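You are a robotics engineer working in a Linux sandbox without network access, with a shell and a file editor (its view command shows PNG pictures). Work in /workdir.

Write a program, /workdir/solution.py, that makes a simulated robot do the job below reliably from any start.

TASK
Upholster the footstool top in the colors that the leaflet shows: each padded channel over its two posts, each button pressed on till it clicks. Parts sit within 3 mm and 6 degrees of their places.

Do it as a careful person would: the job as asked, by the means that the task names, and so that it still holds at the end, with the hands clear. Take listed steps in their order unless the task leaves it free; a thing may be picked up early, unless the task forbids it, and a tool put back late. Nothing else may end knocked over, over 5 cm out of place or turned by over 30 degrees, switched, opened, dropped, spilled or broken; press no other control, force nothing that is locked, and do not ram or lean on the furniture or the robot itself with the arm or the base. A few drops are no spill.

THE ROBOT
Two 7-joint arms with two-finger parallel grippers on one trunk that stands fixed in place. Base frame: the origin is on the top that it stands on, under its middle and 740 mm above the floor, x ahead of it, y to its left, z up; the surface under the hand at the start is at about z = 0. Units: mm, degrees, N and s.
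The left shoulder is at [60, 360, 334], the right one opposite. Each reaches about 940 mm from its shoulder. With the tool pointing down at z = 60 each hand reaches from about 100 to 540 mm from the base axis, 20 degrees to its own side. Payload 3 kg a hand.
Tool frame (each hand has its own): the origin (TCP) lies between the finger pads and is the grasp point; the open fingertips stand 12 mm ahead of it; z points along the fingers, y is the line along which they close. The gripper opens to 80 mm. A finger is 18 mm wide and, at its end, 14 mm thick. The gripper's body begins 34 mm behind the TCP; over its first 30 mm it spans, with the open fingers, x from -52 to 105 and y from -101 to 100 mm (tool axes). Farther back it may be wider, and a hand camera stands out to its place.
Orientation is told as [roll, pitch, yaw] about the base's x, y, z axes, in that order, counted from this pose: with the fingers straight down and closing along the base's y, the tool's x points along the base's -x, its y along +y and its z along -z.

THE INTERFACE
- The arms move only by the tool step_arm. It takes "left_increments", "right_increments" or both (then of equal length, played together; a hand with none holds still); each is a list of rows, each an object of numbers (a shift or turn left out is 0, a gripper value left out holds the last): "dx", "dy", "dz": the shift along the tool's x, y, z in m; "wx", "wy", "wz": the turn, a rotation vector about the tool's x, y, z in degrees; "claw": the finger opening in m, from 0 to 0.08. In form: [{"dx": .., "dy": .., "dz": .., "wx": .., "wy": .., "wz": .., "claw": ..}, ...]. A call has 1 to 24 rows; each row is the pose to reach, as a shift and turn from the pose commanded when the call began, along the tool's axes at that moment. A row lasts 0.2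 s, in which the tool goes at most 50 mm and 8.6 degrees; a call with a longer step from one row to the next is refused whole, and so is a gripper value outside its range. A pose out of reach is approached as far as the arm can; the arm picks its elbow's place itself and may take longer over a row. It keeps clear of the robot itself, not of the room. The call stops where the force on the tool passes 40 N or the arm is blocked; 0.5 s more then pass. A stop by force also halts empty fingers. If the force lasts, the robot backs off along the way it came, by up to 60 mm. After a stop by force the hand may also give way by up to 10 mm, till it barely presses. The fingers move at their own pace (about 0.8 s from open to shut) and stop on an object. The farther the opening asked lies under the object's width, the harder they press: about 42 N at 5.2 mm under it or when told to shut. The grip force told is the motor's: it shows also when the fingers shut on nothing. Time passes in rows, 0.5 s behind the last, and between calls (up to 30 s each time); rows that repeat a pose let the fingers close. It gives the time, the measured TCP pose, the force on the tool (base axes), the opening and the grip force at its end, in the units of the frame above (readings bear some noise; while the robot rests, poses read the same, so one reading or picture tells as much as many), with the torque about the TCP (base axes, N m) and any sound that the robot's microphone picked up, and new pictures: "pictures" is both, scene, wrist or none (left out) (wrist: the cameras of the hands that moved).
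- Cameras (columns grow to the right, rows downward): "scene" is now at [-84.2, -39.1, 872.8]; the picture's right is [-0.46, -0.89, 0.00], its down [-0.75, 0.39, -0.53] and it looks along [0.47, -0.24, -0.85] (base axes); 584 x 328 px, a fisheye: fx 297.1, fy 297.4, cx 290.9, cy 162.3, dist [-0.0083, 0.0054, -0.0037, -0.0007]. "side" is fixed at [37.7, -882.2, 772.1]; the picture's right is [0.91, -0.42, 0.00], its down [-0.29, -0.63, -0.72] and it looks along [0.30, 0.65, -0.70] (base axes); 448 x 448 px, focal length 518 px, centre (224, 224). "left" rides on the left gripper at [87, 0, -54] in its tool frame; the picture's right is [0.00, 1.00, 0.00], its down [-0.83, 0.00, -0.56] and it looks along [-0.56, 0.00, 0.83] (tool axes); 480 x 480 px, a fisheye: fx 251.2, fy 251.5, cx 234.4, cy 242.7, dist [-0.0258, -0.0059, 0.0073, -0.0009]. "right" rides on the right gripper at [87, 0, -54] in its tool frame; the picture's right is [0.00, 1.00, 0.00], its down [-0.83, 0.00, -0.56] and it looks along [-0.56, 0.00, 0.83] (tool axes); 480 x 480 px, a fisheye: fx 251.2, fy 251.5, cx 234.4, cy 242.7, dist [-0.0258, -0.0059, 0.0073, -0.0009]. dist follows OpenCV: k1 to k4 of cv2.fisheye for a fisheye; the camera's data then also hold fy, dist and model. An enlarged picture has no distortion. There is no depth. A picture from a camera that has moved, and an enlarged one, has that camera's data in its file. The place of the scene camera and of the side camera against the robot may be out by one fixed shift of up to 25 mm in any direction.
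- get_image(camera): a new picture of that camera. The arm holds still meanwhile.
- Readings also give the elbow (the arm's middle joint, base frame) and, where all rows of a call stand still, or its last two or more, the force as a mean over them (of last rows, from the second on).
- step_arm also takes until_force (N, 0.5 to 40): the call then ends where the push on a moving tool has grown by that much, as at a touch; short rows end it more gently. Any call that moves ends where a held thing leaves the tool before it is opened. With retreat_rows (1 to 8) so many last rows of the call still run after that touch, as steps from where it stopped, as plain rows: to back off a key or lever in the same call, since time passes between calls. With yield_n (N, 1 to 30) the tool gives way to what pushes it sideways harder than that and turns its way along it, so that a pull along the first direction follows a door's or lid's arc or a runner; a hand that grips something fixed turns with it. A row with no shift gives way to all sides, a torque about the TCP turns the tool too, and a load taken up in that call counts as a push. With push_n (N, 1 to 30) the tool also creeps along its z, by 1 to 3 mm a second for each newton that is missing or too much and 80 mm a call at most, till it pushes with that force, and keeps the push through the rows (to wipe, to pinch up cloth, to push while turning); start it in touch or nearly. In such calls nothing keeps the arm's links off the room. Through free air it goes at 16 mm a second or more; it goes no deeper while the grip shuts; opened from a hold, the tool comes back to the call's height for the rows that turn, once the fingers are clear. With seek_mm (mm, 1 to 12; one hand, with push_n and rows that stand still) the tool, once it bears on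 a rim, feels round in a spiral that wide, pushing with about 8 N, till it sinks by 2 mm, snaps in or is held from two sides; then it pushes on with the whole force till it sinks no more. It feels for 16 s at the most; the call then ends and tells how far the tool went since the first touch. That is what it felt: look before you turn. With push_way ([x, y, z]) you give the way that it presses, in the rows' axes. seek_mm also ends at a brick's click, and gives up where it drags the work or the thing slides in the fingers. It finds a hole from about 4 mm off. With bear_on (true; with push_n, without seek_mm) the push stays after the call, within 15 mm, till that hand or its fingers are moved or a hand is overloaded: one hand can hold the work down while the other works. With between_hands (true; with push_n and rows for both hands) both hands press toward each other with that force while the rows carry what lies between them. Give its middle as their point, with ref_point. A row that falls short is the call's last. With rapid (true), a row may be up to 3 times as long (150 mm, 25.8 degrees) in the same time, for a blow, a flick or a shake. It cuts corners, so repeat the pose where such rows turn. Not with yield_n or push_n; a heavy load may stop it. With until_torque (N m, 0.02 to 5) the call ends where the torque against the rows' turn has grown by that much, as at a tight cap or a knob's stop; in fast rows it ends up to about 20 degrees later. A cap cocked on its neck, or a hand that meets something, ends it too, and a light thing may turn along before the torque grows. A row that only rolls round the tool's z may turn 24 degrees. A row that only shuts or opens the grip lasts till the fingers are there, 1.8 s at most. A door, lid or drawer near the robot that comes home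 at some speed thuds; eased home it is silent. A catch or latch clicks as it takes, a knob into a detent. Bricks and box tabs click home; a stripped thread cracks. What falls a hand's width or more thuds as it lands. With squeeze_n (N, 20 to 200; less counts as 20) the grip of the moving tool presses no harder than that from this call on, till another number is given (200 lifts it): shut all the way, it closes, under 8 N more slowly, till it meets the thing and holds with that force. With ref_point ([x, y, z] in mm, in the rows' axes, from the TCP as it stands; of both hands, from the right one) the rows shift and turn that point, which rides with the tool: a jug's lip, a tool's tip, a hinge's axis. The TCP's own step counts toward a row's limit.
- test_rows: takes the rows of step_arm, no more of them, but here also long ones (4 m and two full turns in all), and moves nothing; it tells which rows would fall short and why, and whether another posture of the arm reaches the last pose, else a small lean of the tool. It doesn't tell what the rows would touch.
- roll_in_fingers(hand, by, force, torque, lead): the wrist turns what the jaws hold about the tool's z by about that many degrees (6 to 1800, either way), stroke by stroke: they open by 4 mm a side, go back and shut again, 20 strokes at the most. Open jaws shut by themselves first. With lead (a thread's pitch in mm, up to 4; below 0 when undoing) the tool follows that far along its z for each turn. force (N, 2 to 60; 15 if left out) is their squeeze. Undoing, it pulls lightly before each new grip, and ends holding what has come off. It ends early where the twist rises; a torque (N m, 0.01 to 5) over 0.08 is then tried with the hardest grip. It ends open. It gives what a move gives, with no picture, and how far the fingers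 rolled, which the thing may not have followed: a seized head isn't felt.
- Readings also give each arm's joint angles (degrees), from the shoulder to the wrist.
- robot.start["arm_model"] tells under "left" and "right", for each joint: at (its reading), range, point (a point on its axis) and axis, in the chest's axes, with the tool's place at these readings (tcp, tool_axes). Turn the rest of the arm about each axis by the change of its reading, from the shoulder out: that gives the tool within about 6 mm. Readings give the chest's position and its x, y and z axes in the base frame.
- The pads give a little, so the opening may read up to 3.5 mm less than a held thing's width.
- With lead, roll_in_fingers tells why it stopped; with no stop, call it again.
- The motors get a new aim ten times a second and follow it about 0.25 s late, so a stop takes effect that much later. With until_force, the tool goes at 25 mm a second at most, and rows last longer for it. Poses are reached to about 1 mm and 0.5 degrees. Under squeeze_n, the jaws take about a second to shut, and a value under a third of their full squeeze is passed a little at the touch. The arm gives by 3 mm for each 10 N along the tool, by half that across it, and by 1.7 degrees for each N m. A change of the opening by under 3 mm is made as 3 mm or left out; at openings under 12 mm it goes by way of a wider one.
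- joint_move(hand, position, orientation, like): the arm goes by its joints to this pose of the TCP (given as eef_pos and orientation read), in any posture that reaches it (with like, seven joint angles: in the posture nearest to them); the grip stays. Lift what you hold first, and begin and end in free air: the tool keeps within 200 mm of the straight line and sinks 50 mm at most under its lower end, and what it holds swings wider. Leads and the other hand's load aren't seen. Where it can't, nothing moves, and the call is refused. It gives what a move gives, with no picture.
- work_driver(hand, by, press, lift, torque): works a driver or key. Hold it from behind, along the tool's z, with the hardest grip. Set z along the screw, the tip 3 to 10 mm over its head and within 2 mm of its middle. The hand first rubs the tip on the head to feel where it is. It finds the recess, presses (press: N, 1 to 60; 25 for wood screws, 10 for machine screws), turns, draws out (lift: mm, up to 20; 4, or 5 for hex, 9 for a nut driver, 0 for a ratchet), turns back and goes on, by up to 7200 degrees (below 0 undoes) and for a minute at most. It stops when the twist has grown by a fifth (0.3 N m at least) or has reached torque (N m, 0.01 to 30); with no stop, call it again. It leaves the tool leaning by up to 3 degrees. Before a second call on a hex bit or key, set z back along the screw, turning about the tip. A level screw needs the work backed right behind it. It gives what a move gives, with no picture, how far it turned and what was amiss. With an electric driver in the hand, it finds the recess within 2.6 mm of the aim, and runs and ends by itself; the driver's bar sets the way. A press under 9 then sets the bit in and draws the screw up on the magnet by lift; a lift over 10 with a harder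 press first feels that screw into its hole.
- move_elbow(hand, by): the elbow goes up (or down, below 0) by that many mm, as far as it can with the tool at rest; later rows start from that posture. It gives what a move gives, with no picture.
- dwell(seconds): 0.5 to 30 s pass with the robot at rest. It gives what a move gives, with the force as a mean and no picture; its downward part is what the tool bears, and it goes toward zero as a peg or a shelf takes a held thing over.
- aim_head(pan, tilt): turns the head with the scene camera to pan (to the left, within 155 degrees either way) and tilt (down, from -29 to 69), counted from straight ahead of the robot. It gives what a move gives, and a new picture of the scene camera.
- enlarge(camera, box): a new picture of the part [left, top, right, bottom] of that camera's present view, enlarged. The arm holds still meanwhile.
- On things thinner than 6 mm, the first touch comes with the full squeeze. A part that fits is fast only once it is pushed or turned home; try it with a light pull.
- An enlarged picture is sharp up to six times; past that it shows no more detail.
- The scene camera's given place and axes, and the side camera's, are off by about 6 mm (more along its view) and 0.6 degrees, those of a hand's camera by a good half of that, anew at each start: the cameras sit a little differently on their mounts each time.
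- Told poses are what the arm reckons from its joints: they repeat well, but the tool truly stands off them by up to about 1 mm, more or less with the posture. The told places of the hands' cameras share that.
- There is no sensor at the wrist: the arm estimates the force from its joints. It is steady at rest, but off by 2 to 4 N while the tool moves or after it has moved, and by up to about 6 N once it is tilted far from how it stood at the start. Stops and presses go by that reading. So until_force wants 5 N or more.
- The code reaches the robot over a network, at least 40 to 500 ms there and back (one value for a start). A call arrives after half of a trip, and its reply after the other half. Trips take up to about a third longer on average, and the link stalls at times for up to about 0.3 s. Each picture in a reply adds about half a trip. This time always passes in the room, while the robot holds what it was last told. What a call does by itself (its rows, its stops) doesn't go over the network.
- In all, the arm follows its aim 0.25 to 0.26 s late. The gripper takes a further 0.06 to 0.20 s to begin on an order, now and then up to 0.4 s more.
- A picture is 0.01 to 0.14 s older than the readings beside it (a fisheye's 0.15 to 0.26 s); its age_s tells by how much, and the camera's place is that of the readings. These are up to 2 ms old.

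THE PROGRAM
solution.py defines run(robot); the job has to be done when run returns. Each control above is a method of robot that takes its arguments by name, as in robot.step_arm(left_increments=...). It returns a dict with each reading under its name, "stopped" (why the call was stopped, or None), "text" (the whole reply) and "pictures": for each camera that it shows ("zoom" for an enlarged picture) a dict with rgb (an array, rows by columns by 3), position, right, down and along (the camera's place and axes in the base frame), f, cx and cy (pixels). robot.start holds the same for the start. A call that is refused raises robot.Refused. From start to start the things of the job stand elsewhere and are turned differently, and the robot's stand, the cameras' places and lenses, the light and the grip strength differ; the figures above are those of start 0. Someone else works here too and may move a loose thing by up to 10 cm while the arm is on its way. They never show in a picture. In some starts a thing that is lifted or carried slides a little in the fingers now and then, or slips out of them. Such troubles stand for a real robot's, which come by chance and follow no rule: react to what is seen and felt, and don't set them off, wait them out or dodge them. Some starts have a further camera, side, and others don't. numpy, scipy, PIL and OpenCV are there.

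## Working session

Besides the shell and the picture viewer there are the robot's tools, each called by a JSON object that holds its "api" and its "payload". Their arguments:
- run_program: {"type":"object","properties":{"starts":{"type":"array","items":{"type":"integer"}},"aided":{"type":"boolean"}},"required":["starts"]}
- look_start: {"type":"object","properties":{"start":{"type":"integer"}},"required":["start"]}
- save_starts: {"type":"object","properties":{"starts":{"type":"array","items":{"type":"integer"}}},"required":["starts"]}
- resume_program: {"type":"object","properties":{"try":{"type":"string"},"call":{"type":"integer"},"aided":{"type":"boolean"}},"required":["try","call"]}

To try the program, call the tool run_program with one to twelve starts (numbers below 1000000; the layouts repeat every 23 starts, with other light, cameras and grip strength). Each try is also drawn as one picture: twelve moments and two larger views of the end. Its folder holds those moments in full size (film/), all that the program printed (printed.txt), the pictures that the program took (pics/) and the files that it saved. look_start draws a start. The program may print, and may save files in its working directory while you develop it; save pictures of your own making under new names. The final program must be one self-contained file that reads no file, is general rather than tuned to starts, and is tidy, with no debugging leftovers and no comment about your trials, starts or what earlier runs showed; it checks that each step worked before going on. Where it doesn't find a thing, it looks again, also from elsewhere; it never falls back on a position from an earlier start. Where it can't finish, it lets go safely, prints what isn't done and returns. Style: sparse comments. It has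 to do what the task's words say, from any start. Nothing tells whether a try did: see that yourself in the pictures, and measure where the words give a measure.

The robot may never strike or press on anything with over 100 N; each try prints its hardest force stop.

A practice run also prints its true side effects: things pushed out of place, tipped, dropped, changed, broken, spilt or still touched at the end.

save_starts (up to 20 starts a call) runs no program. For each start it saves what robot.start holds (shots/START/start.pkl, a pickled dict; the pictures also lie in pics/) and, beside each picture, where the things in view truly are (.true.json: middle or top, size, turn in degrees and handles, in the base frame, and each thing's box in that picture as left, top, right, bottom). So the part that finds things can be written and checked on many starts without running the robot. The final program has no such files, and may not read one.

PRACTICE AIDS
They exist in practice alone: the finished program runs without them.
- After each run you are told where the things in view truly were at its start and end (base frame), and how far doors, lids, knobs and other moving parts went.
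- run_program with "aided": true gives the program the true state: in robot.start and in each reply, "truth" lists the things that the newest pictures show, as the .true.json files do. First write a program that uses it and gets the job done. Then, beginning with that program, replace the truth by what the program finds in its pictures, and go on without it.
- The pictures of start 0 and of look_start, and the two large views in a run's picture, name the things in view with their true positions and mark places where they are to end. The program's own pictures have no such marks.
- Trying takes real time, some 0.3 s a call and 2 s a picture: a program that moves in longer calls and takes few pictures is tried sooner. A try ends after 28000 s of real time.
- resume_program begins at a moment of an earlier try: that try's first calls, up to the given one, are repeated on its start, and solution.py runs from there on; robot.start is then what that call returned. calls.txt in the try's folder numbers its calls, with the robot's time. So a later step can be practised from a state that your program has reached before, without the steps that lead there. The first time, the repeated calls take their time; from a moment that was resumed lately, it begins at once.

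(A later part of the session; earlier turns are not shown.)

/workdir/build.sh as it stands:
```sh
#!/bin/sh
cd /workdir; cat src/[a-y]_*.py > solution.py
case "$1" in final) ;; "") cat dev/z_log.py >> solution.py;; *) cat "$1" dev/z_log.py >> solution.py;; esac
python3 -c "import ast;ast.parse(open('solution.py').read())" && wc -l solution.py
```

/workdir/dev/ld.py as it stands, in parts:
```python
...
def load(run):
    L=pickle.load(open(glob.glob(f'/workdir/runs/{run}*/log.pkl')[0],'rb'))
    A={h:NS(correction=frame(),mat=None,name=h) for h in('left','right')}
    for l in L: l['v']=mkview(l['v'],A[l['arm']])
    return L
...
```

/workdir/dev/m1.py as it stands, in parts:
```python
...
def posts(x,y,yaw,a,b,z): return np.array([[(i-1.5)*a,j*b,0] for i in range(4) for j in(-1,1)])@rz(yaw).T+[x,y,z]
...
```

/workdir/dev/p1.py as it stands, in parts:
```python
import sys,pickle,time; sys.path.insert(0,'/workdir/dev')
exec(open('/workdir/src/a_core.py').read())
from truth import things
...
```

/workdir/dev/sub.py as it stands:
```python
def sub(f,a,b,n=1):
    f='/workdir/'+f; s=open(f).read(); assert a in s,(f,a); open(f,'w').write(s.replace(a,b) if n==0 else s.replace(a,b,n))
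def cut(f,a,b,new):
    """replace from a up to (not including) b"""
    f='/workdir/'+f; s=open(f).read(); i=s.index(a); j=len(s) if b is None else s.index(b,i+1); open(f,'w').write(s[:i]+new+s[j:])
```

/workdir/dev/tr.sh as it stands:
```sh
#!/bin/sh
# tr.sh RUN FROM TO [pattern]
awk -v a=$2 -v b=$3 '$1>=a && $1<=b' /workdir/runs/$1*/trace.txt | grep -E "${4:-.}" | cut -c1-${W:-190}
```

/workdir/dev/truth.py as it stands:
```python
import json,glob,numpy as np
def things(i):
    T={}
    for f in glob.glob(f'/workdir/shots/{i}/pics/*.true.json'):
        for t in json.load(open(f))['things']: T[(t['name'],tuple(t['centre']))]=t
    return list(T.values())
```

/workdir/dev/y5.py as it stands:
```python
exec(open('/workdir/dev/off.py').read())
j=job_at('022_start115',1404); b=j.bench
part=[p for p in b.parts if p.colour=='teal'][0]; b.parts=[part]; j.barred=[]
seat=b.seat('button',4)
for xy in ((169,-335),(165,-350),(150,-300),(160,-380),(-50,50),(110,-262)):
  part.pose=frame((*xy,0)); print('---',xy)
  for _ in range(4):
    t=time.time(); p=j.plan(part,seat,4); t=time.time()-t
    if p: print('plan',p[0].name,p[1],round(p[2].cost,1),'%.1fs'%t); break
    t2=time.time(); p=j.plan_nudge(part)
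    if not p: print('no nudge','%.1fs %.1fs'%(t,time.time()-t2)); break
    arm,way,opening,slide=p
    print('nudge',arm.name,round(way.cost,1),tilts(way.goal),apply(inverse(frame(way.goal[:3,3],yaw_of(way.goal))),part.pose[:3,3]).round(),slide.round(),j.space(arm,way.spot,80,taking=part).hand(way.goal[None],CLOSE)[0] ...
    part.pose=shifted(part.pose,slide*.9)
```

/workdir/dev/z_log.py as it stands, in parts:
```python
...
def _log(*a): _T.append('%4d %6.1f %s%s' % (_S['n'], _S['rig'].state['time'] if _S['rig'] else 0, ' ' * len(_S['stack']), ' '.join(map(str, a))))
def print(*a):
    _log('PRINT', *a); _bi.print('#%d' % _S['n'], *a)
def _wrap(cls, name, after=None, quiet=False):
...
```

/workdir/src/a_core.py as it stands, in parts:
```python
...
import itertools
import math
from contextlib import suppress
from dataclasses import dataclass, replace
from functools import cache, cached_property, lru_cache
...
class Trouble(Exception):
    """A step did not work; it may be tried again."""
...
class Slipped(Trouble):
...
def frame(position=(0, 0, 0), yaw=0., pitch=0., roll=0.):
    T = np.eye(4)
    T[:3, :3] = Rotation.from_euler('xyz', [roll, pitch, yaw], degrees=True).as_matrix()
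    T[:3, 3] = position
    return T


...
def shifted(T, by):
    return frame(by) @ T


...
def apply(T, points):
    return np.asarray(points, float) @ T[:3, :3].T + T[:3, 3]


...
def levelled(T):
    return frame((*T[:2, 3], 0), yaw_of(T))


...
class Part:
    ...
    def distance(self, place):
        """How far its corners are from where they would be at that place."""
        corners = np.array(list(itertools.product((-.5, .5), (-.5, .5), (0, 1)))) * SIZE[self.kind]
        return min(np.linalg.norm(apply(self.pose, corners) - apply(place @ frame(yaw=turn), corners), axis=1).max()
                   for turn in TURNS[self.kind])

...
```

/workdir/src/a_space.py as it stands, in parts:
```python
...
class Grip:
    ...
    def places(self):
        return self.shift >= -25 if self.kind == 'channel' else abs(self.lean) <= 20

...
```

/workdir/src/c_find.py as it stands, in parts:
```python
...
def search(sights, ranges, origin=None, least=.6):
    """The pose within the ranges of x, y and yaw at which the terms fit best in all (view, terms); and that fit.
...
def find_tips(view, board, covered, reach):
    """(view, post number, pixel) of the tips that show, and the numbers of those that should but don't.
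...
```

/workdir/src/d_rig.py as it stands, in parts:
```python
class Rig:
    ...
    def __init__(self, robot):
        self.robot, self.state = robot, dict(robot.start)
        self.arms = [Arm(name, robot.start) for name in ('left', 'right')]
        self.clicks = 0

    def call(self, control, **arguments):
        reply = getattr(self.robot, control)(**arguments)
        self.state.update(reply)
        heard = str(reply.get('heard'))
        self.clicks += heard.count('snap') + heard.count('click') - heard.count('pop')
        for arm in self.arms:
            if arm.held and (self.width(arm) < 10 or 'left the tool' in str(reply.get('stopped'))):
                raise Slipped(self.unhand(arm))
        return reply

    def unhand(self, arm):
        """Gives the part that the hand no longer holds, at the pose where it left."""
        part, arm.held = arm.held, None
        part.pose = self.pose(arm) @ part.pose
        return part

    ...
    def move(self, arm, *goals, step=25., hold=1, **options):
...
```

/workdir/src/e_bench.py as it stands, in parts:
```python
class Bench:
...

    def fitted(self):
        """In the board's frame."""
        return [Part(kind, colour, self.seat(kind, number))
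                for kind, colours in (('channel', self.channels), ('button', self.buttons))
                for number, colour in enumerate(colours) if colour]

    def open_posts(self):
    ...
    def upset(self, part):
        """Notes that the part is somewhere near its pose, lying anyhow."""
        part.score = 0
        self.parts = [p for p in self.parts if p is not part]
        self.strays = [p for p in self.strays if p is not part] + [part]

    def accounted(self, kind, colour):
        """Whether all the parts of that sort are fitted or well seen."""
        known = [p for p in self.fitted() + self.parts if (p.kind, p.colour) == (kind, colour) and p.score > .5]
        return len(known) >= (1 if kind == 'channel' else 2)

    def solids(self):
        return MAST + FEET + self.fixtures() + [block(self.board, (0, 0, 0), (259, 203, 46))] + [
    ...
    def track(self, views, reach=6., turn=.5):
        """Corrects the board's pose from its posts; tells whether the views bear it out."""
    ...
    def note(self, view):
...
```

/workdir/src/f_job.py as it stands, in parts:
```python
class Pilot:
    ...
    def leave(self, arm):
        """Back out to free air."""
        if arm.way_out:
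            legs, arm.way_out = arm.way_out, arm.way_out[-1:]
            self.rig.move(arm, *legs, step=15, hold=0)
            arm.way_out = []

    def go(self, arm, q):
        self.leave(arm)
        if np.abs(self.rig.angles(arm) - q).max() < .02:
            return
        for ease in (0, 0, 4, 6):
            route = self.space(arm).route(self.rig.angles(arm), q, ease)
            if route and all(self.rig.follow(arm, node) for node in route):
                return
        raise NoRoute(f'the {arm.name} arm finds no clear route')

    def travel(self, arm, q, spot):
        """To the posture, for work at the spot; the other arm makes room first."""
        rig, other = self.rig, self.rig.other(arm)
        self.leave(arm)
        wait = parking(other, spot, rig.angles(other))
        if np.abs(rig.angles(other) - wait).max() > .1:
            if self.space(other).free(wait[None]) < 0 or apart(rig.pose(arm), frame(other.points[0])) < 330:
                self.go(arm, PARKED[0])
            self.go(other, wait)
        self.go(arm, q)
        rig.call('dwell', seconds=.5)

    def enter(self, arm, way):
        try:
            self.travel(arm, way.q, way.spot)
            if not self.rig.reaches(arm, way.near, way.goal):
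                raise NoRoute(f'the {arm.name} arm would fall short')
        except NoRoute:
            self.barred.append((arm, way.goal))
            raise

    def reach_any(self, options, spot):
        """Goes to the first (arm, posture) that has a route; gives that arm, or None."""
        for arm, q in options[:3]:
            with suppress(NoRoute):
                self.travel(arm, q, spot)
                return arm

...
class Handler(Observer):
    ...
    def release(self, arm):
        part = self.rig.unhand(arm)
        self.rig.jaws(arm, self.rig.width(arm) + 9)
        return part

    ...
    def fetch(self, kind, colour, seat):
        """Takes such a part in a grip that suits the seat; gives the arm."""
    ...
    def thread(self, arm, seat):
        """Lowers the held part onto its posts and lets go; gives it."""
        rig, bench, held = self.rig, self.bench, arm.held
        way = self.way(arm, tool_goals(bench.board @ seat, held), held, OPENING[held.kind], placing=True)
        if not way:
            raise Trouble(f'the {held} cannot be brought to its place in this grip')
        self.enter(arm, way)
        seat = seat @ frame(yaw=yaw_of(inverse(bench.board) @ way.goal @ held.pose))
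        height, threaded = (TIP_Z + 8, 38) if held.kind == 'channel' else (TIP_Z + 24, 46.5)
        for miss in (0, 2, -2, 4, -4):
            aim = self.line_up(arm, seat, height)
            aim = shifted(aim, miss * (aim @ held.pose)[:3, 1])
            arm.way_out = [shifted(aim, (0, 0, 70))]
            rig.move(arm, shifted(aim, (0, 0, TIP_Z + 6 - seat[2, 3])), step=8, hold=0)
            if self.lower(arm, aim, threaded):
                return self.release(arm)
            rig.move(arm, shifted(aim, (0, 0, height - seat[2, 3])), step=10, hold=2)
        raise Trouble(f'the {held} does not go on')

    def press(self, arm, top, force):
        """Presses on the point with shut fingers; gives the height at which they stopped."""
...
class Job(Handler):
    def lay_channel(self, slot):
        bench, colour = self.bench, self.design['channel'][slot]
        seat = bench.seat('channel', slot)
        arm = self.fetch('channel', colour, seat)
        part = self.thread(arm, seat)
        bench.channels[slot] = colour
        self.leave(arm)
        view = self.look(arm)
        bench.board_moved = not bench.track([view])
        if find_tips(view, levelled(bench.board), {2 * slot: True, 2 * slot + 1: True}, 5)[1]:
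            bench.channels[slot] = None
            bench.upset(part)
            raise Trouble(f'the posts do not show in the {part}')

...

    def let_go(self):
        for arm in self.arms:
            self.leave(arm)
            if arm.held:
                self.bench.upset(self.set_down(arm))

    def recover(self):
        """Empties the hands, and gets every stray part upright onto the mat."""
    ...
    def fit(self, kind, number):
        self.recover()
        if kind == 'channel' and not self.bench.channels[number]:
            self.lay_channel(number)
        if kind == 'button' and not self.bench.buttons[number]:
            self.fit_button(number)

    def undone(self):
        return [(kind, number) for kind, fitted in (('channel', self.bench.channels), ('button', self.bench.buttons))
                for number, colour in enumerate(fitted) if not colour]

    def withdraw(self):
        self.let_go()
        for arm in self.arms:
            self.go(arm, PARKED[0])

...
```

```bash
cd /workdir; python3 - <<'E'
exec(open('dev/sub.py').read())
sub('src/d_rig.py',"        self.clicks = 0\n","        self.clicked = False\n")
sub('src/d_rig.py',"""        heard = str(reply.get('heard'))
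        self.clicks += heard.count('snap') + heard.count('click') - heard.count('pop')
""","")
sub('src/d_rig.py',"""                raise Slipped(self.unhand(arm))
""","""                raise Slipped(self.unhand(arm))
        for sound in re.findall('snap|click|pop', str(reply.get('heard'))):
            self.clicked = sound != 'pop'
""")
sub('src/a_core.py',"import math\n","import math\nimport re\n")
sub('src/e_bench.py',"""        self.strays = [p for p in self.strays if p is not part] + [part]
""","""        self.strays = [p for p in self.strays if p is not part] + [part]
        return part

    def confirm(self, part, number):
        \"\"\"Notes that the part is home in that place.\"\"\"
        self.strays.remove(part)
        self.places(part.kind)[number] = part.colour
""")
sub('src/e_bench.py',"""    def fitted(self):
        \"\"\"In the board's frame.\"\"\"
        return [Part(kind, colour, self.seat(kind, number))
                for kind, colours in (('channel', self.channels), ('button', self.buttons))
                for number, colour in enumerate(colours) if colour]
""","""    def places(self, kind):
        return self.channels if kind == 'channel' else self.buttons

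    def fitted(self):
        \"\"\"In the board's frame.\"\"\"
        return [Part(kind, colour, self.seat(kind, number))
                for kind in SIZE for number, colour in enumerate(self.places(kind)) if colour]
""")
sub('src/f_job.py',"""                return self.release(arm)
            rig.move(arm, shifted(aim, (0, 0, height""","""                return bench.upset(self.release(arm))
            rig.move(arm, shifted(aim, (0, 0, height""")
cut('src/f_job.py',"        bench.channels[slot] = colour\n","    def let_go(self):","""        self.leave(arm)
        view = self.rig.view(arm)
        bench.confirm(part, slot)
        bench.note(view)
        bench.board_moved = not bench.track([view])
        if find_tips(view, levelled(bench.board), {2 * slot: True, 2 * slot + 1: True}, 5)[1]:
            bench.channels[slot] = None
            raise Trouble(f'the posts do not show in the {bench.upset(part)}')

    def fit_button(self, post):
        rig, bench, seat = self.rig, self.bench, self.bench.seat('button', post)
        arm = self.fetch('button', self.design['button'][post], seat)
        rig.clicked = False
        part = self.thread(arm, seat)
        top = apply(bench.board @ seat, (0, 0, SIZE['button'][2]))
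        for force in (12, 20, 30):
            height = self.press(arm, top, force)
            if rig.clicked or force == 30 and abs(height - top[2]) < 1.2:
                rig.clicked = False
                bench.confirm(part, post)
                return self.leave(arm)
        raise Trouble(f'the {part} does not click')

    def settle(self, part):
        \"\"\"A stray part is no longer one if it lies upright on the mat or is home on its posts.\"\"\"
        bench = self.bench
        for number, colour in enumerate(self.design[part.kind]):
            there = colour == part.colour and part.distance(bench.board @ bench.seat(part.kind, number)) < 6
            if there and (part.kind == 'channel' or self.rig.clicked or bench.buttons[number]):
                return bench.confirm(part, number)
        if part.distance(levelled(part.pose)) < 5.5:
            part.pose, part.score = levelled(part.pose), 2.
            bench.strays.remove(part)
            bench.parts.append(part)

""")
cut('src/f_job.py',"        self.recover()\n        if kind","    def withdraw","""        self.recover()
        if not self.bench.places(kind)[number]:
            (self.lay_channel if kind == 'channel' else self.fit_button)(number)

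    def undone(self):
        return [(kind, number) for kind in SIZE for number, colour in enumerate(self.bench.places(kind)) if not colour]

""")
E
sed -n '/^class Job/,$p' src/f_job.py; grep -n clicks src/*.py dev/z_log.py dev/x_inject.py
```

```text
class Job(Handler):
    def lay_channel(self, slot):
        bench, colour = self.bench, self.design['channel'][slot]
        seat = bench.seat('channel', slot)
        arm = self.fetch('channel', colour, seat)
        part = self.thread(arm, seat)
        self.leave(arm)
        view = self.rig.view(arm)
        bench.confirm(part, slot)
        bench.note(view)
        bench.board_moved = not bench.track([view])
        if find_tips(view, levelled(bench.board), {2 * slot: True, 2 * slot + 1: True}, 5)[1]:
            bench.channels[slot] = None
            raise Trouble(f'the posts do not show in the {bench.upset(part)}')

    def fit_button(self, post):
        rig, bench, seat = self.rig, self.bench, self.bench.seat('button', post)
        arm = self.fetch('button', self.design['button'][post], seat)
        rig.clicked = False
        part = self.thread(arm, seat)
        top = apply(bench.board @ seat, (0, 0, SIZE['button'][2]))
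        for force in (12, 20, 30):
            height = self.press(arm, top, force)
            if rig.clicked or force == 30 and abs(height - top[2]) < 1.2:
                rig.clicked = False
                bench.confirm(part, post)
                return self.leave(arm)
        raise Trouble(f'the {part} does not click')

    def settle(self, part):
        """A stray part is no longer one if it lies upright on the mat or is home on its posts."""
        bench = self.bench
        for number, colour in enumerate(self.design[part.kind]):
            there = colour == part.colour and part.distance(bench.board @ bench.seat(part.kind, number)) < 6
            if there and (part.kind == 'channel' or self.rig.clicked or bench.buttons[number]):
                return bench.confirm(part, number)
        if part.distance(levelled(part.pose)) < 5.5:
            part.pose, part.score = levelled(part.pose), 2.
            bench.strays.remove(part)
            bench.parts.append(part)

    def let_go(self):
        for arm in self.arms:
            self.leave(arm)
            if arm.held:
                self.bench.upset(self.set_down(arm))

    def recover(self):
        """Empties the hands, and gets every stray part upright onto the mat."""
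        bench = self.bench
        self.costs = {}
        self.let_go()
        while bench.strays:
            part = min(bench.strays, key=lambda p: p.score)
            if part.score and part.rescues >= 8:
                raise Trouble(f'the {part} cannot be set upright')
            if part.score:
                part.rescues += 1
                self.rescue(part)
            elif self.examine(part):
                self.settle(part)
            else:
                bench.strays.remove(part)
                bench.suspect(part.pose[:3, 3])
        if bench.board_moved:
            self.refind_board()

    def persist(self, step, tries):
        for _ in range(tries):
            try:
                return step()
            except Slipped as slip:
                print(slip)
                self.bench.upset(slip.part)
            except Trouble as trouble:
                print(trouble)

    def fit(self, kind, number):
        self.recover()
        if not self.bench.places(kind)[number]:
            (self.lay_channel if kind == 'channel' else self.fit_button)(number)

    def undone(self):
        return [(kind, number) for kind in SIZE for number, colour in enumerate(self.bench.places(kind)) if not colour]

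    def withdraw(self):
        self.let_go()
        for arm in self.arms:
            self.go(arm, PARKED[0])

    def work(self):
        self.persist(self.get_bearings, 3)
        for tries in (6, 6, 6) if self.design else ():
            for kind, number in self.undone():
                if kind == 'channel' or all(self.bench.channels):
                    self.persist(lambda: self.fit(kind, number), tries)
        self.persist(self.withdraw, 4)


def run(robot):
    job = Job(robot)
    job.work()
    undone = [f'{kind} {number + 1}' for kind, number in job.undone()]
    print('Not done: ' + ', '.join(undone) if undone else 'The footstool top is upholstered.')
```

```bash
cd /workdir; python3 - <<'E'
exec(open('dev/sub.py').read())
sub('src/f_job.py',"(part.kind == 'channel' or self.rig.clicked or bench.buttons[number]):","(part.kind == 'channel' or self.rig.clicked):")
sub('src/f_job.py',"            except Trouble as trouble:","            except (Trouble, self.rig.robot.Refused, ValueError, IndexError) as trouble:")
sub('src/f_job.py',"""class Job(Handler):
""","""class Job(Handler):
    PATIENCE = 5400  # seconds, after which no further step is begun

""")
sub('src/f_job.py',"""    def fit(self, kind, number):
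""","""    def fit(self, kind, number):
        if self.rig.state['time'] > self.PATIENCE:
            return
""")
sub('dev/z_log.py',"""    _log('PRINT', *a); _bi""","""    if isinstance(a[0], (ValueError, IndexError)): a = (_tb.format_exc()[-700:],)
    _log('PRINT', *a); _bi""")
E
./build.sh; export OMP_NUM_THREADS=1 OPENBLAS_NUM_THREADS=1; python3 -m pyflakes solution.py 2>/dev/null | head; timeout 200 python3 dev/y5.py | head -3
```

```text
2350 solution.py
--- (169, -335)
nudge left 7.6 lean-31 roll0 [  9. -24. -17.] [ 18. -41.   0.] [ 0.3 11.   2.3  1.8] 3.4s 6.9s
plan left Grip(kind='button', lean=-28, shift=-4, side=-12) 2.0 6.6s
```

{"api": "run_program", "payload": {"starts": [144,133,134,135,136], "aided": true}}

```text
start 144: the program ran to its end; ended at 1147 s after 607 calls; force stops 3, the hardest at 40 N; side effects: none; picture: runs/028_start144/film.png
truly, at the start (base frame, mm): footstool board middle [290.0, -4.0, 25.0], turned -44.0 degrees; padded channel middle [164.0, 126.0, 16.0], turned -43.0 degrees; padded channel middle [82.0, 195.0, 16.0], turned -56.0 degrees; padded channel middle [486.0, -202.0, 16.0], turned -24.0 degrees; padded channel middle [404.0, -143.0, 16.0], turned -45.0 degrees; covered button middle [4.0, 84.0, 7.0], turned 57.0 degrees; covered button middle [106.0, -128.0, 7.0], turned -31.0 degrees; covered button middle [-53.0, 226.0, 7.0], turned 144.0 degrees; covered button middle [226.0, 340.0, 7.0], turned 133.0 degrees; covered button middle [562.0, -361.0, 7.0], turned -17.0 degrees; covered button middle [640.0, -14.0, 7.0], turned -86.0 degrees; covered button middle [415.0, -315.0, 7.0], turned -2.0 degrees; covered button middle [607.0, -108.0, 7.0], turned 138.0 degrees; leaflet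 middle [440.0, 155.0, 133.0], turned -44.0 degrees; wiring chart middle [609.0, 326.0, 195.0], turned 135.0 degrees
truly, at the end (base frame, mm): footstool board middle [233.0, -44.0, 25.0], turned -45.0 degrees; padded channel middle [172.0, 16.0, 30.0], turned -45.0 degrees; padded channel middle [212.0, -23.0, 30.0], turned -45.0 degrees; padded channel middle [252.0, -64.0, 30.0], turned -45.0 degrees; padded channel middle [292.0, -104.0, 30.0], turned -44.0 degrees; covered button middle [201.0, 46.0, 50.0], turned -108.0 degrees; covered button middle [142.0, -14.0, 50.0], turned 49.0 degrees; covered button middle [241.0, 6.0, 50.0], turned -126.0 degrees; covered button middle [182.0, -54.0, 50.0], turned -170.0 degrees; covered button middle [282.0, -34.0, 50.0], turned 39.0 degrees; covered button middle [223.0, -93.0, 50.0], turned -74.0 degrees; covered button middle [322.0, -73.0, 50.0], turned 0.0 degrees; covered button middle [263.0, -133.0, 50.0], turned 111.0 degrees
#170 the grip on the orange channel is wrong
#435 the teal button does not go on
#606 The footstool top is upholstered.
views 120 cpu 135 MB 370

start 133: the program ran to its end; ended at 1297 s after 736 calls; force stops 1, the hardest at 40 N; side effects: none; picture: runs/028_start133/film.png
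truly, at the start (base frame, mm): footstool board middle [344.0, -81.0, 25.0], turned -45.0 degrees; padded channel middle [210.0, 51.0, 16.0], turned -39.0 degrees; padded channel middle [-40.0, 151.0, 16.0], turned 108.0 degrees; padded channel middle [226.0, -335.0, 16.0], turned 82.0 degrees; padded channel middle [450.0, -225.0, 16.0], turned -43.0 degrees; covered button middle [225.0, 235.0, 7.0], turned -59.0 degrees; covered button middle [170.0, -189.0, 7.0], turned -151.0 degrees; covered button middle [125.0, 108.0, 7.0], turned -128.0 degrees; covered button middle [313.0, 227.0, 7.0], turned -180.0 degrees; covered button middle [700.0, -174.0, 7.0], turned 71.0 degrees; covered button middle [562.0, -269.0, 7.0], turned 174.0 degrees; covered button middle [633.0, -311.0, 7.0], turned -62.0 degrees; covered button middle [441.0, -362.0, 7.0], turned 138.0 degrees; leaflet middle [514.0, 66.0, 133.0], turned -43.0 degrees; wiring chart middle [680.0, 256.0, 195.0], turned 135.0 degrees
truly, at the end (base frame, mm): footstool board middle [344.0, -81.0, 25.0], turned -45.0 degrees; padded channel middle [283.0, -22.0, 30.0], turned -45.0 degrees; padded channel middle [323.0, -61.0, 30.0], turned 135.0 degrees; padded channel middle [362.0, -102.0, 30.0], turned 135.0 degrees; padded channel middle [404.0, -141.0, 30.0], turned -45.0 degrees; covered button middle [313.0, 8.0, 50.0], turned 152.0 degrees; covered button middle [254.0, -51.0, 50.0], turned -139.0 degrees; covered button middle [293.0, -91.0, 50.0], turned 6.0 degrees; covered button middle [353.0, -32.0, 50.0], turned -116.0 degrees; covered button middle [393.0, -72.0, 50.0], turned 94.0 degrees; covered button middle [333.0, -131.0, 50.0], turned -159.0 degrees; covered button middle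 [433.0, -112.0, 50.0], turned -41.0 degrees; covered button middle [373.0, -171.0, 50.0], turned 149.0 degrees
#118 the right arm would fall short
#134 the grey channel slipped out of the fingers
#215 the grey channel has shifted in the fingers
#288 the grey channel does not go on
#574 the grey button slipped out of the fingers
#673 the grey button does not go on
#733 The footstool top is upholstered.
views 149 cpu 137 MB 396

start 134: the program ran to its end; ended at 760 s after 468 calls; force stops 2, the hardest at 45 N; side effects: none; picture: runs/028_start134/film.png
truly, at the start (base frame, mm): footstool board middle [267.0, -93.0, 25.0], turned 140.0 degrees; padded channel middle [-76.0, 145.0, 16.0], turned -63.0 degrees; padded channel middle [131.0, 79.0, 16.0], turned -47.0 degrees; padded channel middle [496.0, -350.0, 16.0], turned -51.0 degrees; padded channel middle [478.0, -212.0, 16.0], turned 136.0 degrees; covered button middle [325.0, 62.0, 7.0], turned 165.0 degrees; covered button middle [210.0, 296.0, 7.0], turned 116.0 degrees; covered button middle [212.0, 202.0, 7.0], turned -45.0 degrees; covered button middle [132.0, 167.0, 7.0], turned -27.0 degrees; covered button middle [453.0, -488.0, 7.0], turned 133.0 degrees; covered button middle [756.0, -236.0, 7.0], turned 139.0 degrees; covered button middle [574.0, -250.0, 7.0], turned -24.0 degrees; covered button middle [645.0, -380.0, 7.0], turned -32.0 degrees; leaflet middle [492.0, 93.0, 133.0], turned -44.0 degrees; wiring chart middle [680.0, 256.0, 195.0], turned 135.0 degrees
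truly, at the end (base frame, mm): footstool board middle [266.0, -94.0, 25.0], turned 140.0 degrees; padded channel middle [332.0, -149.0, 30.0], turned 141.0 degrees; padded channel middle [289.0, -113.0, 30.0], turned 140.0 degrees; padded channel middle [246.0, -76.0, 30.0], turned -40.0 degrees; padded channel middle [202.0, -40.0, 30.0], turned 140.0 degrees; covered button middle [359.0, -116.0, 50.0], turned 151.0 degrees; covered button middle [305.0, -180.0, 50.0], turned 171.0 degrees; covered button middle [262.0, -144.0, 50.0], turned 145.0 degrees; covered button middle [316.0, -80.0, 50.0], turned -64.0 degrees; covered button middle [272.0, -44.0, 50.0], turned -153.0 degrees; covered button middle [218.0, -108.0, 50.0], turned -49.0 degrees; covered button middle [229.0, -7.0, 50.0], turned -37.0 degrees; covered button middle [175.0, -72.0, 50.0], turned 49.0 degrees
#410 the grey button slipped out of the fingers
#459 The footstool top is upholstered.
views 93 cpu 96 MB 358

start 135: the program ran to its end; ended at 1265 s after 691 calls; force stops 2, the hardest at 40 N; side effects: none; picture: runs/028_start135/film.png
truly, at the start (base frame, mm): footstool board middle [274.0, -26.0, 25.0], turned -2.0 degrees; padded channel middle [481.0, 404.0, 16.0], turned -118.0 degrees; padded channel middle [423.0, 202.0, 16.0], turned -177.0 degrees; padded channel middle [527.0, -407.0, 16.0], turned 6.0 degrees; padded channel middle [289.0, -340.0, 16.0], turned 21.0 degrees; covered button middle [542.0, 261.0, 7.0], turned -89.0 degrees; covered button middle [361.0, 123.0, 7.0], turned 12.0 degrees; covered button middle [342.0, 446.0, 7.0], turned 126.0 degrees; covered button middle [341.0, 239.0, 7.0], turned 80.0 degrees;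 covered button middle [433.0, -246.0, 7.0], turned 77.0 degrees; covered button middle [446.0, -98.0, 7.0], turned -38.0 degrees; covered button middle [438.0, -348.0, 7.0], turned 45.0 degrees; covered button middle [286.0, -169.0, 7.0], turned 53.0 degrees; leaflet middle [616.0, -2.0, 133.0], turned -89.0 degrees; wiring chart middle [861.0, 0.0, 195.0], turned 90.0 degrees
truly, at the end (base frame, mm): footstool board middle [274.0, -26.0, 25.0], turned -2.0 degrees; padded channel middle [188.0, -23.0, 30.0], turned 178.0 degrees; padded channel middle [245.0, -25.0, 30.0], turned 178.0 degrees; padded channel middle [302.0, -28.0, 30.0], turned -2.0 degrees; padded channel middle [358.0, -29.0, 30.0], turned 178.0 degrees; covered button middle [187.0, -65.0, 50.0], turned -151.0 degrees; covered button middle [190.0, 19.0, 50.0], turned -4.0 degrees; covered button middle [247.0, 16.0, 50.0], turned 10.0 degrees; covered button middle [243.0, -67.0, 50.0], turned -15.0 degrees; covered button middle [300.0, -70.0, 50.0], turned 72.0 degrees; covered button middle [303.0, 14.0, 50.0], turned -39.0 degrees; covered button middle [356.0, -72.0, 50.0], turned 85.0 degrees; covered button middle [359.0, 12.0, 50.0], turned 77.0 degrees
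#66 the teal channel slipped out of the fingers
#273 no orange channel is in sight
#401 the orange channel slipped out of the fingers
#687 The footstool top is upholstered.
views 142 cpu 139 MB 393

start 136: the program ran to its end; ended at 1106 s after 683 calls; force stops 0; side effects: none; picture: runs/028_start136/film.png
truly, at the start (base frame, mm): footstool board middle [357.0, -96.0, 25.0], turned -46.0 degrees; padded channel middle [226.0, 38.0, 16.0], turned -40.0 degrees; padded channel middle [130.0, 93.0, 16.0], turned -67.0 degrees; padded channel middle [545.0, -243.0, 16.0], turned -71.0 degrees; padded channel middle [281.0, -393.0, 16.0], turned 105.0 degrees; covered button middle [215.0, 214.0, 7.0], turned 37.0 degrees; covered button middle [36.0, 133.0, 7.0], turned -109.0 degrees; covered button middle [236.0, 332.0, 7.0], turned -20.0 degrees; covered button middle [325.0, 291.0, 7.0], turned 56.0 degrees; covered button middle [255.0, -204.0, 7.0], turned 154.0 degrees; covered button middle [763.0, -235.0, 7.0], turned -173.0 degrees; covered button middle [713.0, -162.0, 7.0], turned 7.0 degrees; covered button middle [687.0, -356.0, 7.0], turned -61.0 degrees; leaflet middle [503.0, 86.0, 133.0], turned -45.0 degrees; wiring chart middle [680.0, 256.0, 195.0], turned 135.0 degrees
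truly, at the end (base frame, mm): footstool board middle [367.0, -134.0, 25.0], turned -46.0 degrees; padded channel middle [307.0, -73.0, 30.0], turned -46.0 degrees; padded channel middle [346.0, -114.0, 30.0], turned 134.0 degrees; padded channel middle [387.0, -154.0, 30.0], turned 134.0 degrees; padded channel middle [425.0, -195.0, 30.0], turned 134.0 degrees; covered button middle [277.0, -103.0, 50.0], turned -125.0 degrees; covered button middle [338.0, -44.0, 50.0], turned 162.0 degrees; covered button middle [317.0, -143.0, 50.0], turned -111.0 degrees; covered button middle [377.0, -84.0, 50.0], turned -33.0 degrees; covered button middle [356.0, -184.0, 50.0], turned 160.0 degrees; covered button middle [416.0, -125.0, 50.0], turned -148.0 degrees; covered button middle [395.0, -224.0, 50.0], turned 11.0 degrees; covered button middle [456.0, -166.0, 50.0], turned -34.0 degrees
#100 the cream channel slipped out of the fingers
#199 the grey channel slipped out of the fingers
#532 the teal button does not go on
#681 The footstool top is upholstered.
views 135 cpu 126 MB 392
```

```bash
cd /workdir; export OMP_NUM_THREADS=1 OPENBLAS_NUM_THREADS=1; cat > dev/y18.py <<'E'
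exec(open('/workdir/dev/ld.py').read())
for run in sys.argv[1:]:
    L=pickle.load(open(glob.glob(f'/workdir/runs/{run}*/log.pkl')[0],'rb')); last=None
    for n,l in enumerate(L):
        t=[t for t in l['truth'] or [] if 'board' in t['name']]
        if not t: continue
        c=np.array(t[0]['centre'])
        if last is not None and np.linalg.norm(c-last[0])>2.5: print(run,'board',last[0],'->',c,'between calls',last[1],l['call'],l['tag'])
        last=c,l['call']
E
python3 dev/y18.py 028_start144 028_start136 028_start133 028_start134 028_start135; dev/tr.sh 028_start144 398 440 "PRINT|!|lower|check_load|track|thread|pick"; echo;  dev/tr.sh 028_start136 495 535 "PRINT|!|lower|check_load|track|thread|pick"
```

```text
028_start144 board [290.  -4.  25.] -> [233. -44.  25.] between calls 17 20 get_bearings/calibrate
028_start136 board [357. -96.  25.] -> [ 369. -136.   25.] between calls 17 20 get_bearings/calibrate
028_start136 board [ 369. -136.   25.] -> [ 367. -134.   25.] between calls 127 140 rescue/set_down
 402  791.3   check_load -> teal button(-0.2 -0.5 15.0 y90.0 t0.0)1.00
 403  794.0  thread left (28.2 -42.1 43.0 y-0.0 t0.0)
 407  798.1   check_load -> teal button(-0.4 -0.0 15.0 y90.0 t0.0)1.00
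 407  798.1   track -> True(231.4 -43.0 -0.1 y-44.3 t0.0)
 409  801.6   check_load -> teal button(-0.3 -0.5 15.0 y90.0 t0.0)1.00
 409  801.6   track -> True(231.4 -43.1 -0.2 y-44.3 t0.0)
 411  806.5       ! step_arm stopped in row 6 (left hand): the force on the tool changed by as much None [223.1, -93.2, 62.6] [-1.0, 0.0, 1.0]
 412  808.2       ! step_arm stopped in row 4 (left hand): the force on the tool changed by as much None [223.2, -93.2, 62.5] [-1.0, -0.0, 2.0]
 412  808.2   lower -> (222.6 -93.1 47.5 y135.9 t0.1)
 414  810.2   check_load -> teal button(-0.3 -0.3 15.0 y90.0 t0.0)1.00
 414  810.2   track -> True(231.5 -42.9 0.0 y-44.4 t0.0)
 416  814.6       ! step_arm stopped in row 6 (left hand): the force on the tool changed by as much None [220.9, -94.5, 64.3] [-1.0, -1.0, 2.0]
 417  816.3       ! step_arm stopped in row 4 (left hand): the force on the tool changed by as much None [221.0, -94.5, 64.2] [-0.0, -0.0, 2.0]
 417  816.3   lower -> (220.6 -94.6 49.2 y135.4 t0.1)
 419  818.2   check_load -> teal button(-0.2 -0.5 15.0 y90.0 t0.0)1.00
 419  818.2   track -> True(231.3 -42.9 0.0 y-44.2 t0.0)
 421  822.8       ! step_arm stopped in row 6 (left hand): the force on the tool changed by as much None [224.7, -91.4, 63.2] [0.0, -0.0, 3.0]
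 422  824.5       ! step_arm stopped in row 4 (left hand): the force on the tool changed by as much None [224.6, -91.8, 63.0] [0.0, -0.0, 3.0]
 422  824.5   lower -> (224.1 -91.6 48.0 y135.4 t0.1)
 424  826.5   check_load -> teal button(-0.3 -0.3 15.0 y90.0 t0.0)1.00
 424  826.5   track -> True(231.2 -42.7 0.1 y-44.4 t0.0)
 426  831.1       ! step_arm stopped in row 5 (left hand): the force on the tool changed by as much None [219.4, -95.3, 64.3] [-0.0, 0.0, 3.0]
 427  832.8       ! step_arm stopped in row 4 (left hand): the force on the tool changed by as much None [219.4, -95.5, 64.3] [0.0, 0.0, 2.0]
 427  832.8   lower -> (219.0 -95.5 49.3 y135.4 t0.1)
 429  834.8   check_load -> teal button(-0.2 -0.5 15.0 y90.0 t0.0)1.00
 429  834.8   track -> True(231.3 -42.8 -0.1 y-44.3 t0.0)
 431  837.2   check_load -> teal button(-0.2 -0.5 15.0 y90.0 t0.0)1.00
 431  837.2   track -> True(231.4 -42.8 -0.0 y-44.3 t0.0)
 433  842.0       ! step_arm stopped in row 5 (left hand): the force on the tool changed by as much None [226.0, -90.5, 64.2] [0.0, 0.0, 3.0]
 434  843.7       ! step_arm stopped in row 4 (left hand): the force on the tool changed by as much None [226.0, -90.5, 64.1] [-0.0, 1.0, 2.0]
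 434  843.7   lower -> (225.5 -90.3 49.1 y135.4 t0.1)
 435  845.5 PRINT the teal button does not go on

 497  829.1   check_load -> teal button(0.1 0.2 14.6 y90.0 t0.0)1.00
 498  831.3  thread left (28.2 -42.1 43.0 y-0.0 t0.0)
 502  833.6   check_load -> teal button(0.6 0.5 14.6 y90.0 t0.0)1.00
 502  833.6   track -> True(366.4 -133.3 0.1 y-45.8 t0.0)
 504  836.1   check_load -> teal button(0.6 0.7 14.6 y90.0 t0.0)1.00
 504  836.1   track -> True(366.2 -133.4 0.3 y-45.8 t0.0)
 506  840.0       ! step_arm stopped in row 7 (left hand): the force on the tool changed by as much None [357.4, -183.2, 61.6] [1.0, 0.0, 1.0]
 507  841.5       ! step_arm stopped in row 4 (left hand): the force on the tool changed by as much None [357.3, -183.3, 61.5] [0.0, 0.0, -0.0]
 507  841.5   lower -> (356.4 -183.1 46.9 y-51.8 t0.1)
 509  843.1   check_load -> teal button(0.5 0.8 14.6 y90.0 t0.0)1.00
 509  843.1   track -> True(366.4 -133.4 0.1 y-45.7 t0.0)
 511  846.8       ! step_arm stopped in row 6 (left hand): the force on the tool changed by as much None [358.4, -182.3, 62.7] [0.0, -0.0, 1.0]
 512  848.4       ! step_arm stopped in row 5 (left hand): the force on the tool changed by as much None [358.3, -182.5, 62.5] [0.0, -0.0, 2.0]
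 512  848.4   lower -> (357.4 -182.3 47.9 y-51.8 t0.1)
 514  850.0   check_load -> teal button(0.6 0.8 14.6 y90.0 t0.0)1.00
 514  850.0   track -> True(366.0 -133.5 0.1 y-45.7 t0.0)
 516  853.7       ! step_arm stopped in row 7 (left hand): the force on the tool changed by as much None [355.3, -184.4, 63.0] [-0.0, -1.0, 1.0]
 517  855.3       ! step_arm stopped in row 5 (left hand): the force on the tool changed by as much None [355.6, -184.4, 62.8] [-1.0, 0.0, 2.0]
 517  855.3   lower -> (354.6 -184.2 48.2 y-51.8 t0.1)
 519  856.9   check_load -> teal button(0.6 0.5 14.6 y90.0 t0.0)1.00
 519  856.9   track -> True(366.3 -133.5 0.2 y-45.9 t0.0)
 521  858.7   check_load -> teal button(0.7 0.5 14.6 y90.0 t0.0)1.00
 521  858.7   track -> True(366.2 -133.6 0.2 y-45.9 t0.0)
 523  862.6       ! step_arm stopped in row 6 (left hand): the force on the tool changed by as much None [359.8, -180.5, 63.8] [0.0, -0.0, 0.0]
 524  864.2       ! step_arm stopped in row 4 (left hand): the force on the tool changed by as much None [359.8, -180.6, 63.8] [1.0, -0.0, 1.0]
 524  864.2   lower -> (358.9 -180.6 49.2 y-51.8 t0.1)
 526  865.8   check_load -> teal button(0.5 0.8 14.6 y90.0 t0.0)1.00
 526  865.8   track -> True(366.4 -133.5 0.2 y-45.9 t0.0)
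 528  867.5   check_load -> teal button(0.6 0.8 14.6 y90.0 t0.0)1.00
 528  867.5   track -> True(366.3 -133.4 0.1 y-45.8 t0.0)
 530  871.1       ! step_arm stopped in row 5 (left hand): the force on the tool changed by as much None [353.8, -185.9, 64.0] [-1.0, -1.0, 2.0]
 531  872.5       ! step_arm stopped in row 4 (left hand): the force on the tool changed by as much None [353.8, -186.0, 64.0] [-1.0, -1.0, 2.0]
 531  872.5   lower -> (352.8 -185.7 49.4 y-51.8 t0.2)
 532  874.2 PRINT the teal button does not go on
```

```bash
cd /workdir; python3 - <<'E'
import glob,re,collections
C=collections.Counter()
for f in sorted(glob.glob('runs/02[0-278]*/trace.txt')):
    cur=None
    def flush():
        if cur and cur[1]:
            C[cur[0],len(cur[1])]+=1
            if len(cur[1])>1: print(f.split('/')[1],cur[2],cur[0],cur[1])
    for l in open(f):
        if ' thread ' in l: flush(); cur=['button' if ' 43.0 ' in l else 'channel',[],l.split()[0]]
        m=re.search(r'lower -> \(\S+ \S+ (\S+)',l)
        if m: cur[1].append(float(m[1]))
    flush()
print(sorted(C.items()))
E
dev/tr.sh 028_start133 195 292 "PRINT|!|lower|check_load|thread|pick|examine ->|release"; dev/tr.sh 028_start135 140 300 "PRINT|scout|pick|examine|release|sight|get_bear"; grep "get_bearings" runs/028_start135/trace.txt | cut -c1-1200
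```

```text
022_start115 1282 button [48.3, 49.8, 44.6]
022_start120 407 button [46.7, 43.4]
022_start120 515 button [49.9, 50.6, 44.8]
022_start120 796 button [47.1, 48.4, 46.3]
022_start120 1093 button [47.3, 48.5, 44.1]
022_start122 556 button [47.0, 43.2]
022_start122 890 button [46.7, 47.8, 43.3]
022_start128 640 button [47.1, 43.5]
027_start121 435 button [55.4, 53.7]
027_start129 69 channel [40.3, 46.1, 14.4]
027_start129 311 button [49.5, 50.4, 44.4]
027_start130 610 button [47.1, 43.6]
027_start130 691 button [47.4, 44.1]
027_start130 752 button [47.5, 48.9, 43.4]
027_start130 815 button [47.0, 49.5, 43.7]
027_start138 462 button [46.9, 44.0]
027_start138 553 button [47.0, 43.5]
027_start138 587 button [47.0, 47.7, 42.2]
028_start133 254 channel [46.8, 41.4, 47.9, 47.8, 47.6]
028_start133 383 button [47.4, 43.3]
028_start133 416 button [47.0, 43.8]
028_start133 485 button [47.1, 49.4, 43.8]
028_start133 607 button [46.9, 44.2]
028_start133 641 button [46.9, 47.0, 48.0, 49.2, 49.1]
028_start134 218 button [49.6, 51.0, 43.9]
028_start135 629 button [47.5, 48.7, 44.1]
028_start136 310 channel [47.1, 26.6]
028_start136 417 button [47.8, 49.7, 44.1]
028_start136 498 button [46.9, 47.9, 48.2, 49.2, 49.4]
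028_start144 270 button [47.1, 43.3]
028_start144 403 button [47.5, 49.2, 48.0, 49.3, 49.1]
028_start144 482 button [47.3, 48.8, 43.4]
028_start144 551 button [47.3, 49.5, 42.4]
[(('button', 1), 76), (('button', 2), 12), (('button', 3), 15), (('button', 5), 3), (('channel', 1), 56), (('channel', 2), 1), (('channel', 3), 1), (('channel', 5), 1)]
 203  422.3   check_load -> grey channel(-0.1 -0.0 30.6 y89.7 t0.1)1.00
 204  425.4  thread left (28.2 0.0 14.0 y-0.0 t0.0)
 215  449.7 PRINT the grey channel has shifted in the fingers
 223  466.9  release -> grey channel(329.6 -359.9 6.0 y30.2 t4.9)1.00
 244  505.7 examine -> Truegrey channel(329.1 -359.2 1.3 y29.9 t0.9)1.00 up1.00 err [-0.1, -0.3, 1.3] true tilt 0
 244  505.7  pick left grey channel(329.1 -359.2 0.0 y29.9 t0.0)2.00 grip0/0/0 way0.7(329.1 -359.2 31.0 y-60.1 t0.0)[17.7, 17.7, 55.0][68.0, 53.0, -0.0, 70.0, 0.0, 57.0, 8.0]
 253  520.3   check_load -> grey channel(-0.0 -0.0 30.3 y89.7 t0.1)1.00
 254  523.4  thread left (28.2 0.0 14.0 y-0.0 t0.0)
 258  527.7   check_load -> grey channel(0.2 -1.9 34.0 y89.7 t0.3)1.00
 260  531.0   check_load -> grey channel(0.1 -2.0 34.1 y89.9 t0.3)1.00
 262  535.4       ! step_arm stopped in row 6 (left hand): the force on the tool changed by as much None [364.8, -103.0, 80.9] [1.0, 1.0, 3.0]
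 263  537.0       ! step_arm stopped in row 4 (left hand): the force on the tool changed by as much None [364.6, -103.2, 80.9] [0.0, 0.0, 3.0]
 263  537.0   lower -> (363.3 -101.6 46.8 y135.2 t0.3)
 265  538.5   check_load -> grey channel(0.1 -2.0 34.1 y89.9 t0.3)1.00
 267  542.7       ! step_arm stopped in row 6 (left hand): the force on the tool changed by as much None [363.1, -104.3, 81.0] [1.0, 0.0, 2.0]
 268  544.5       ! step_arm stopped in row 5 (left hand): the force on the tool changed by as much None [362.3, -104.4, 76.8] [1.0, 1.0, 1.0]
 269  546.2       ! step_arm stopped in row 5 (left hand): the force on the tool changed by as much None [362.7, -104.1, 75.9] [0.0, 1.0, 1.0]
 270  548.0       ! step_arm stopped in row 5 (left hand): the force on the tool changed by as much None [362.5, -104.3, 75.5] [-1.0, 0.0, 1.0]
 270  548.0   lower -> (361.1 -102.6 41.4 y134.6 t0.3)
 272  549.5   check_load -> grey channel(-0.3 -2.1 34.6 y90.0 t0.2)1.00
 274  553.8       ! step_arm stopped in row 6 (left hand): the force on the tool changed by as much None [366.6, -102.2, 82.4] [0.0, 0.0, 2.0]
 275  555.3       ! step_arm stopped in row 4 (left hand): the force on the tool changed by as much None [366.6, -102.5, 82.5] [1.0, 0.0, 2.0]
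 275  555.3   lower -> (364.9 -101.3 47.9 y134.7 t0.3)
 277  556.9   check_load -> grey channel(-0.3 -2.1 34.7 y90.0 t0.1)1.00
 279  561.1       ! step_arm stopped in row 6 (left hand): the force on the tool changed by as much None [362.5, -106.2, 82.7] [0.0, 1.0, 1.0]
 280  562.6       ! step_arm stopped in row 4 (left hand): the force on the tool changed by as much None [362.7, -106.2, 82.5] [0.0, 2.0, 2.0]
 280  562.6   lower -> (360.8 -105.0 47.8 y134.9 t0.4)
 282  564.1   check_load -> grey channel(-0.3 -2.1 34.8 y90.0 t0.1)1.00
 284  566.8   check_load -> grey channel(-0.3 -2.1 34.9 y90.0 t0.0)1.00
 286  571.3       ! step_arm stopped in row 7 (left hand): the force on the tool changed by as much None [367.5, -100.9, 82.8] [-0.0, -2.0, 2.0]
 287  573.0       ! step_arm stopped in row 4 (left hand): the force on the tool changed by as much None [367.2, -101.1, 82.5] [0.0, -1.0, 2.0]
 287  573.0   lower -> (365.4 -100.0 47.6 y135.3 t0.2)
 288  574.5 PRINT the grey channel does not go on
 143  281.0   sight -> teal channel(210.4 147.7 0.0 y89.5 t0.0)2.50
 145  284.5   sight -> teal channel(210.3 147.7 0.0 y89.5 t0.0)2.50
 158  308.1   release -> teal channel(189.0 -23.5 14.2 y-2.5 t0.3)1.00
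 160  310.0  pick left cream channel(424.9 203.5 0.0 y4.1 t0.0)0.70 grip0/0/0 way0.1(424.9 203.5 31.0 y-85.9 t0.0)[0.0, 0.0, 50.0][23.0, 3.0, 0.0, 157.0, 0.0, 20.0, -63.0]
 167  325.6   sight -> cream channel(424.1 202.0 0.0 y2.9 t0.0)2.50
 169  329.8   sight -> cream channel(424.2 202.2 0.0 y2.7 t0.0)2.50
 182  351.6   release -> cream channel(245.9 -26.7 27.4 y178.2 t0.4)1.00
 184  353.1  pick right grey channel(527.1 -406.3 0.0 y5.6 t0.0)0.84 grip0/0/0 way0.1(527.1 -406.3 31.0 y95.6 t0.0)[0.0, 0.0, 50.0][-6.0, 12.0, -0.0, 143.0, -0.0, 25.0, -101.0]
 191  368.0   sight -> grey channel(527.4 -407.2 0.0 y6.0 t0.0)2.50
 193  371.4   sight -> grey channel(527.3 -407.1 0.0 y6.1 t0.0)2.50
 206  393.6   release -> grey channel(302.4 -27.4 27.2 y-2.1 t0.1)1.00
 208  395.2  scout
 212  404.5  scout
 216  413.3  scout
 220  421.8  scout
 224  429.2  scout
 228  436.6  scout
 231  441.4  scout
 235  451.6  scout
 240  461.9  scout
 247  482.1  scout
 255  512.6  scout
 259  520.7  scout
 262  525.4  scout
 266  534.7  scout
 273  551.0 PRINT no orange channel is in sight
 273  551.0 examine orange channel(273.7 -26.5 0.3 y-2.2 t0.0)0.00
  51   92.5 get_bearings -> [(518.9 -3.2 0.0 y-89.3 t0.0) (732.7 -0.7 0.0 y-90.0 t0.0) (273.6 -26.4 -0.0 y-2.2 t0.0)]{'channel': ['teal', 'cream', 'grey', 'orange'], 'button': ['cream', 'cream', 'orange', 'orange', 'teal', 'teal', 'grey', 'grey']}teal channel(482.9 403.6 0.0 y61.8 t0.0)0.40 teal button(433.3 -246.0 0.0 y4.8 t0.0)1.08 teal button(445.9 -98.6 0.0 y108.3 t0.0)1.24 cream button(543.8 261.3 0.0 y102.7 t0.0)0.66 cream channel(423.5 204.9 0.0 y2.4 t0.0)0.47 cream button(361.6 123.4 0.0 y3.7 t0.0)1.52 grey channel(527.1 -406.3 0.0 y5.6 t0.0)0.84 grey button(438.7 -347.6 0.0 y50.9 t0.0)0.93 orange button(341.9 238.0 0.0 y168.0 t0.0)0.48 grey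 button(286.0 -168.8 0.0 y31.1 t0.0)1.42 grey channel(521.3 -452.7 0.0 y24.4 t0.0)0.08 cream button(304.9 -599.6 0.0 y19.9 t0.0)0.07
```

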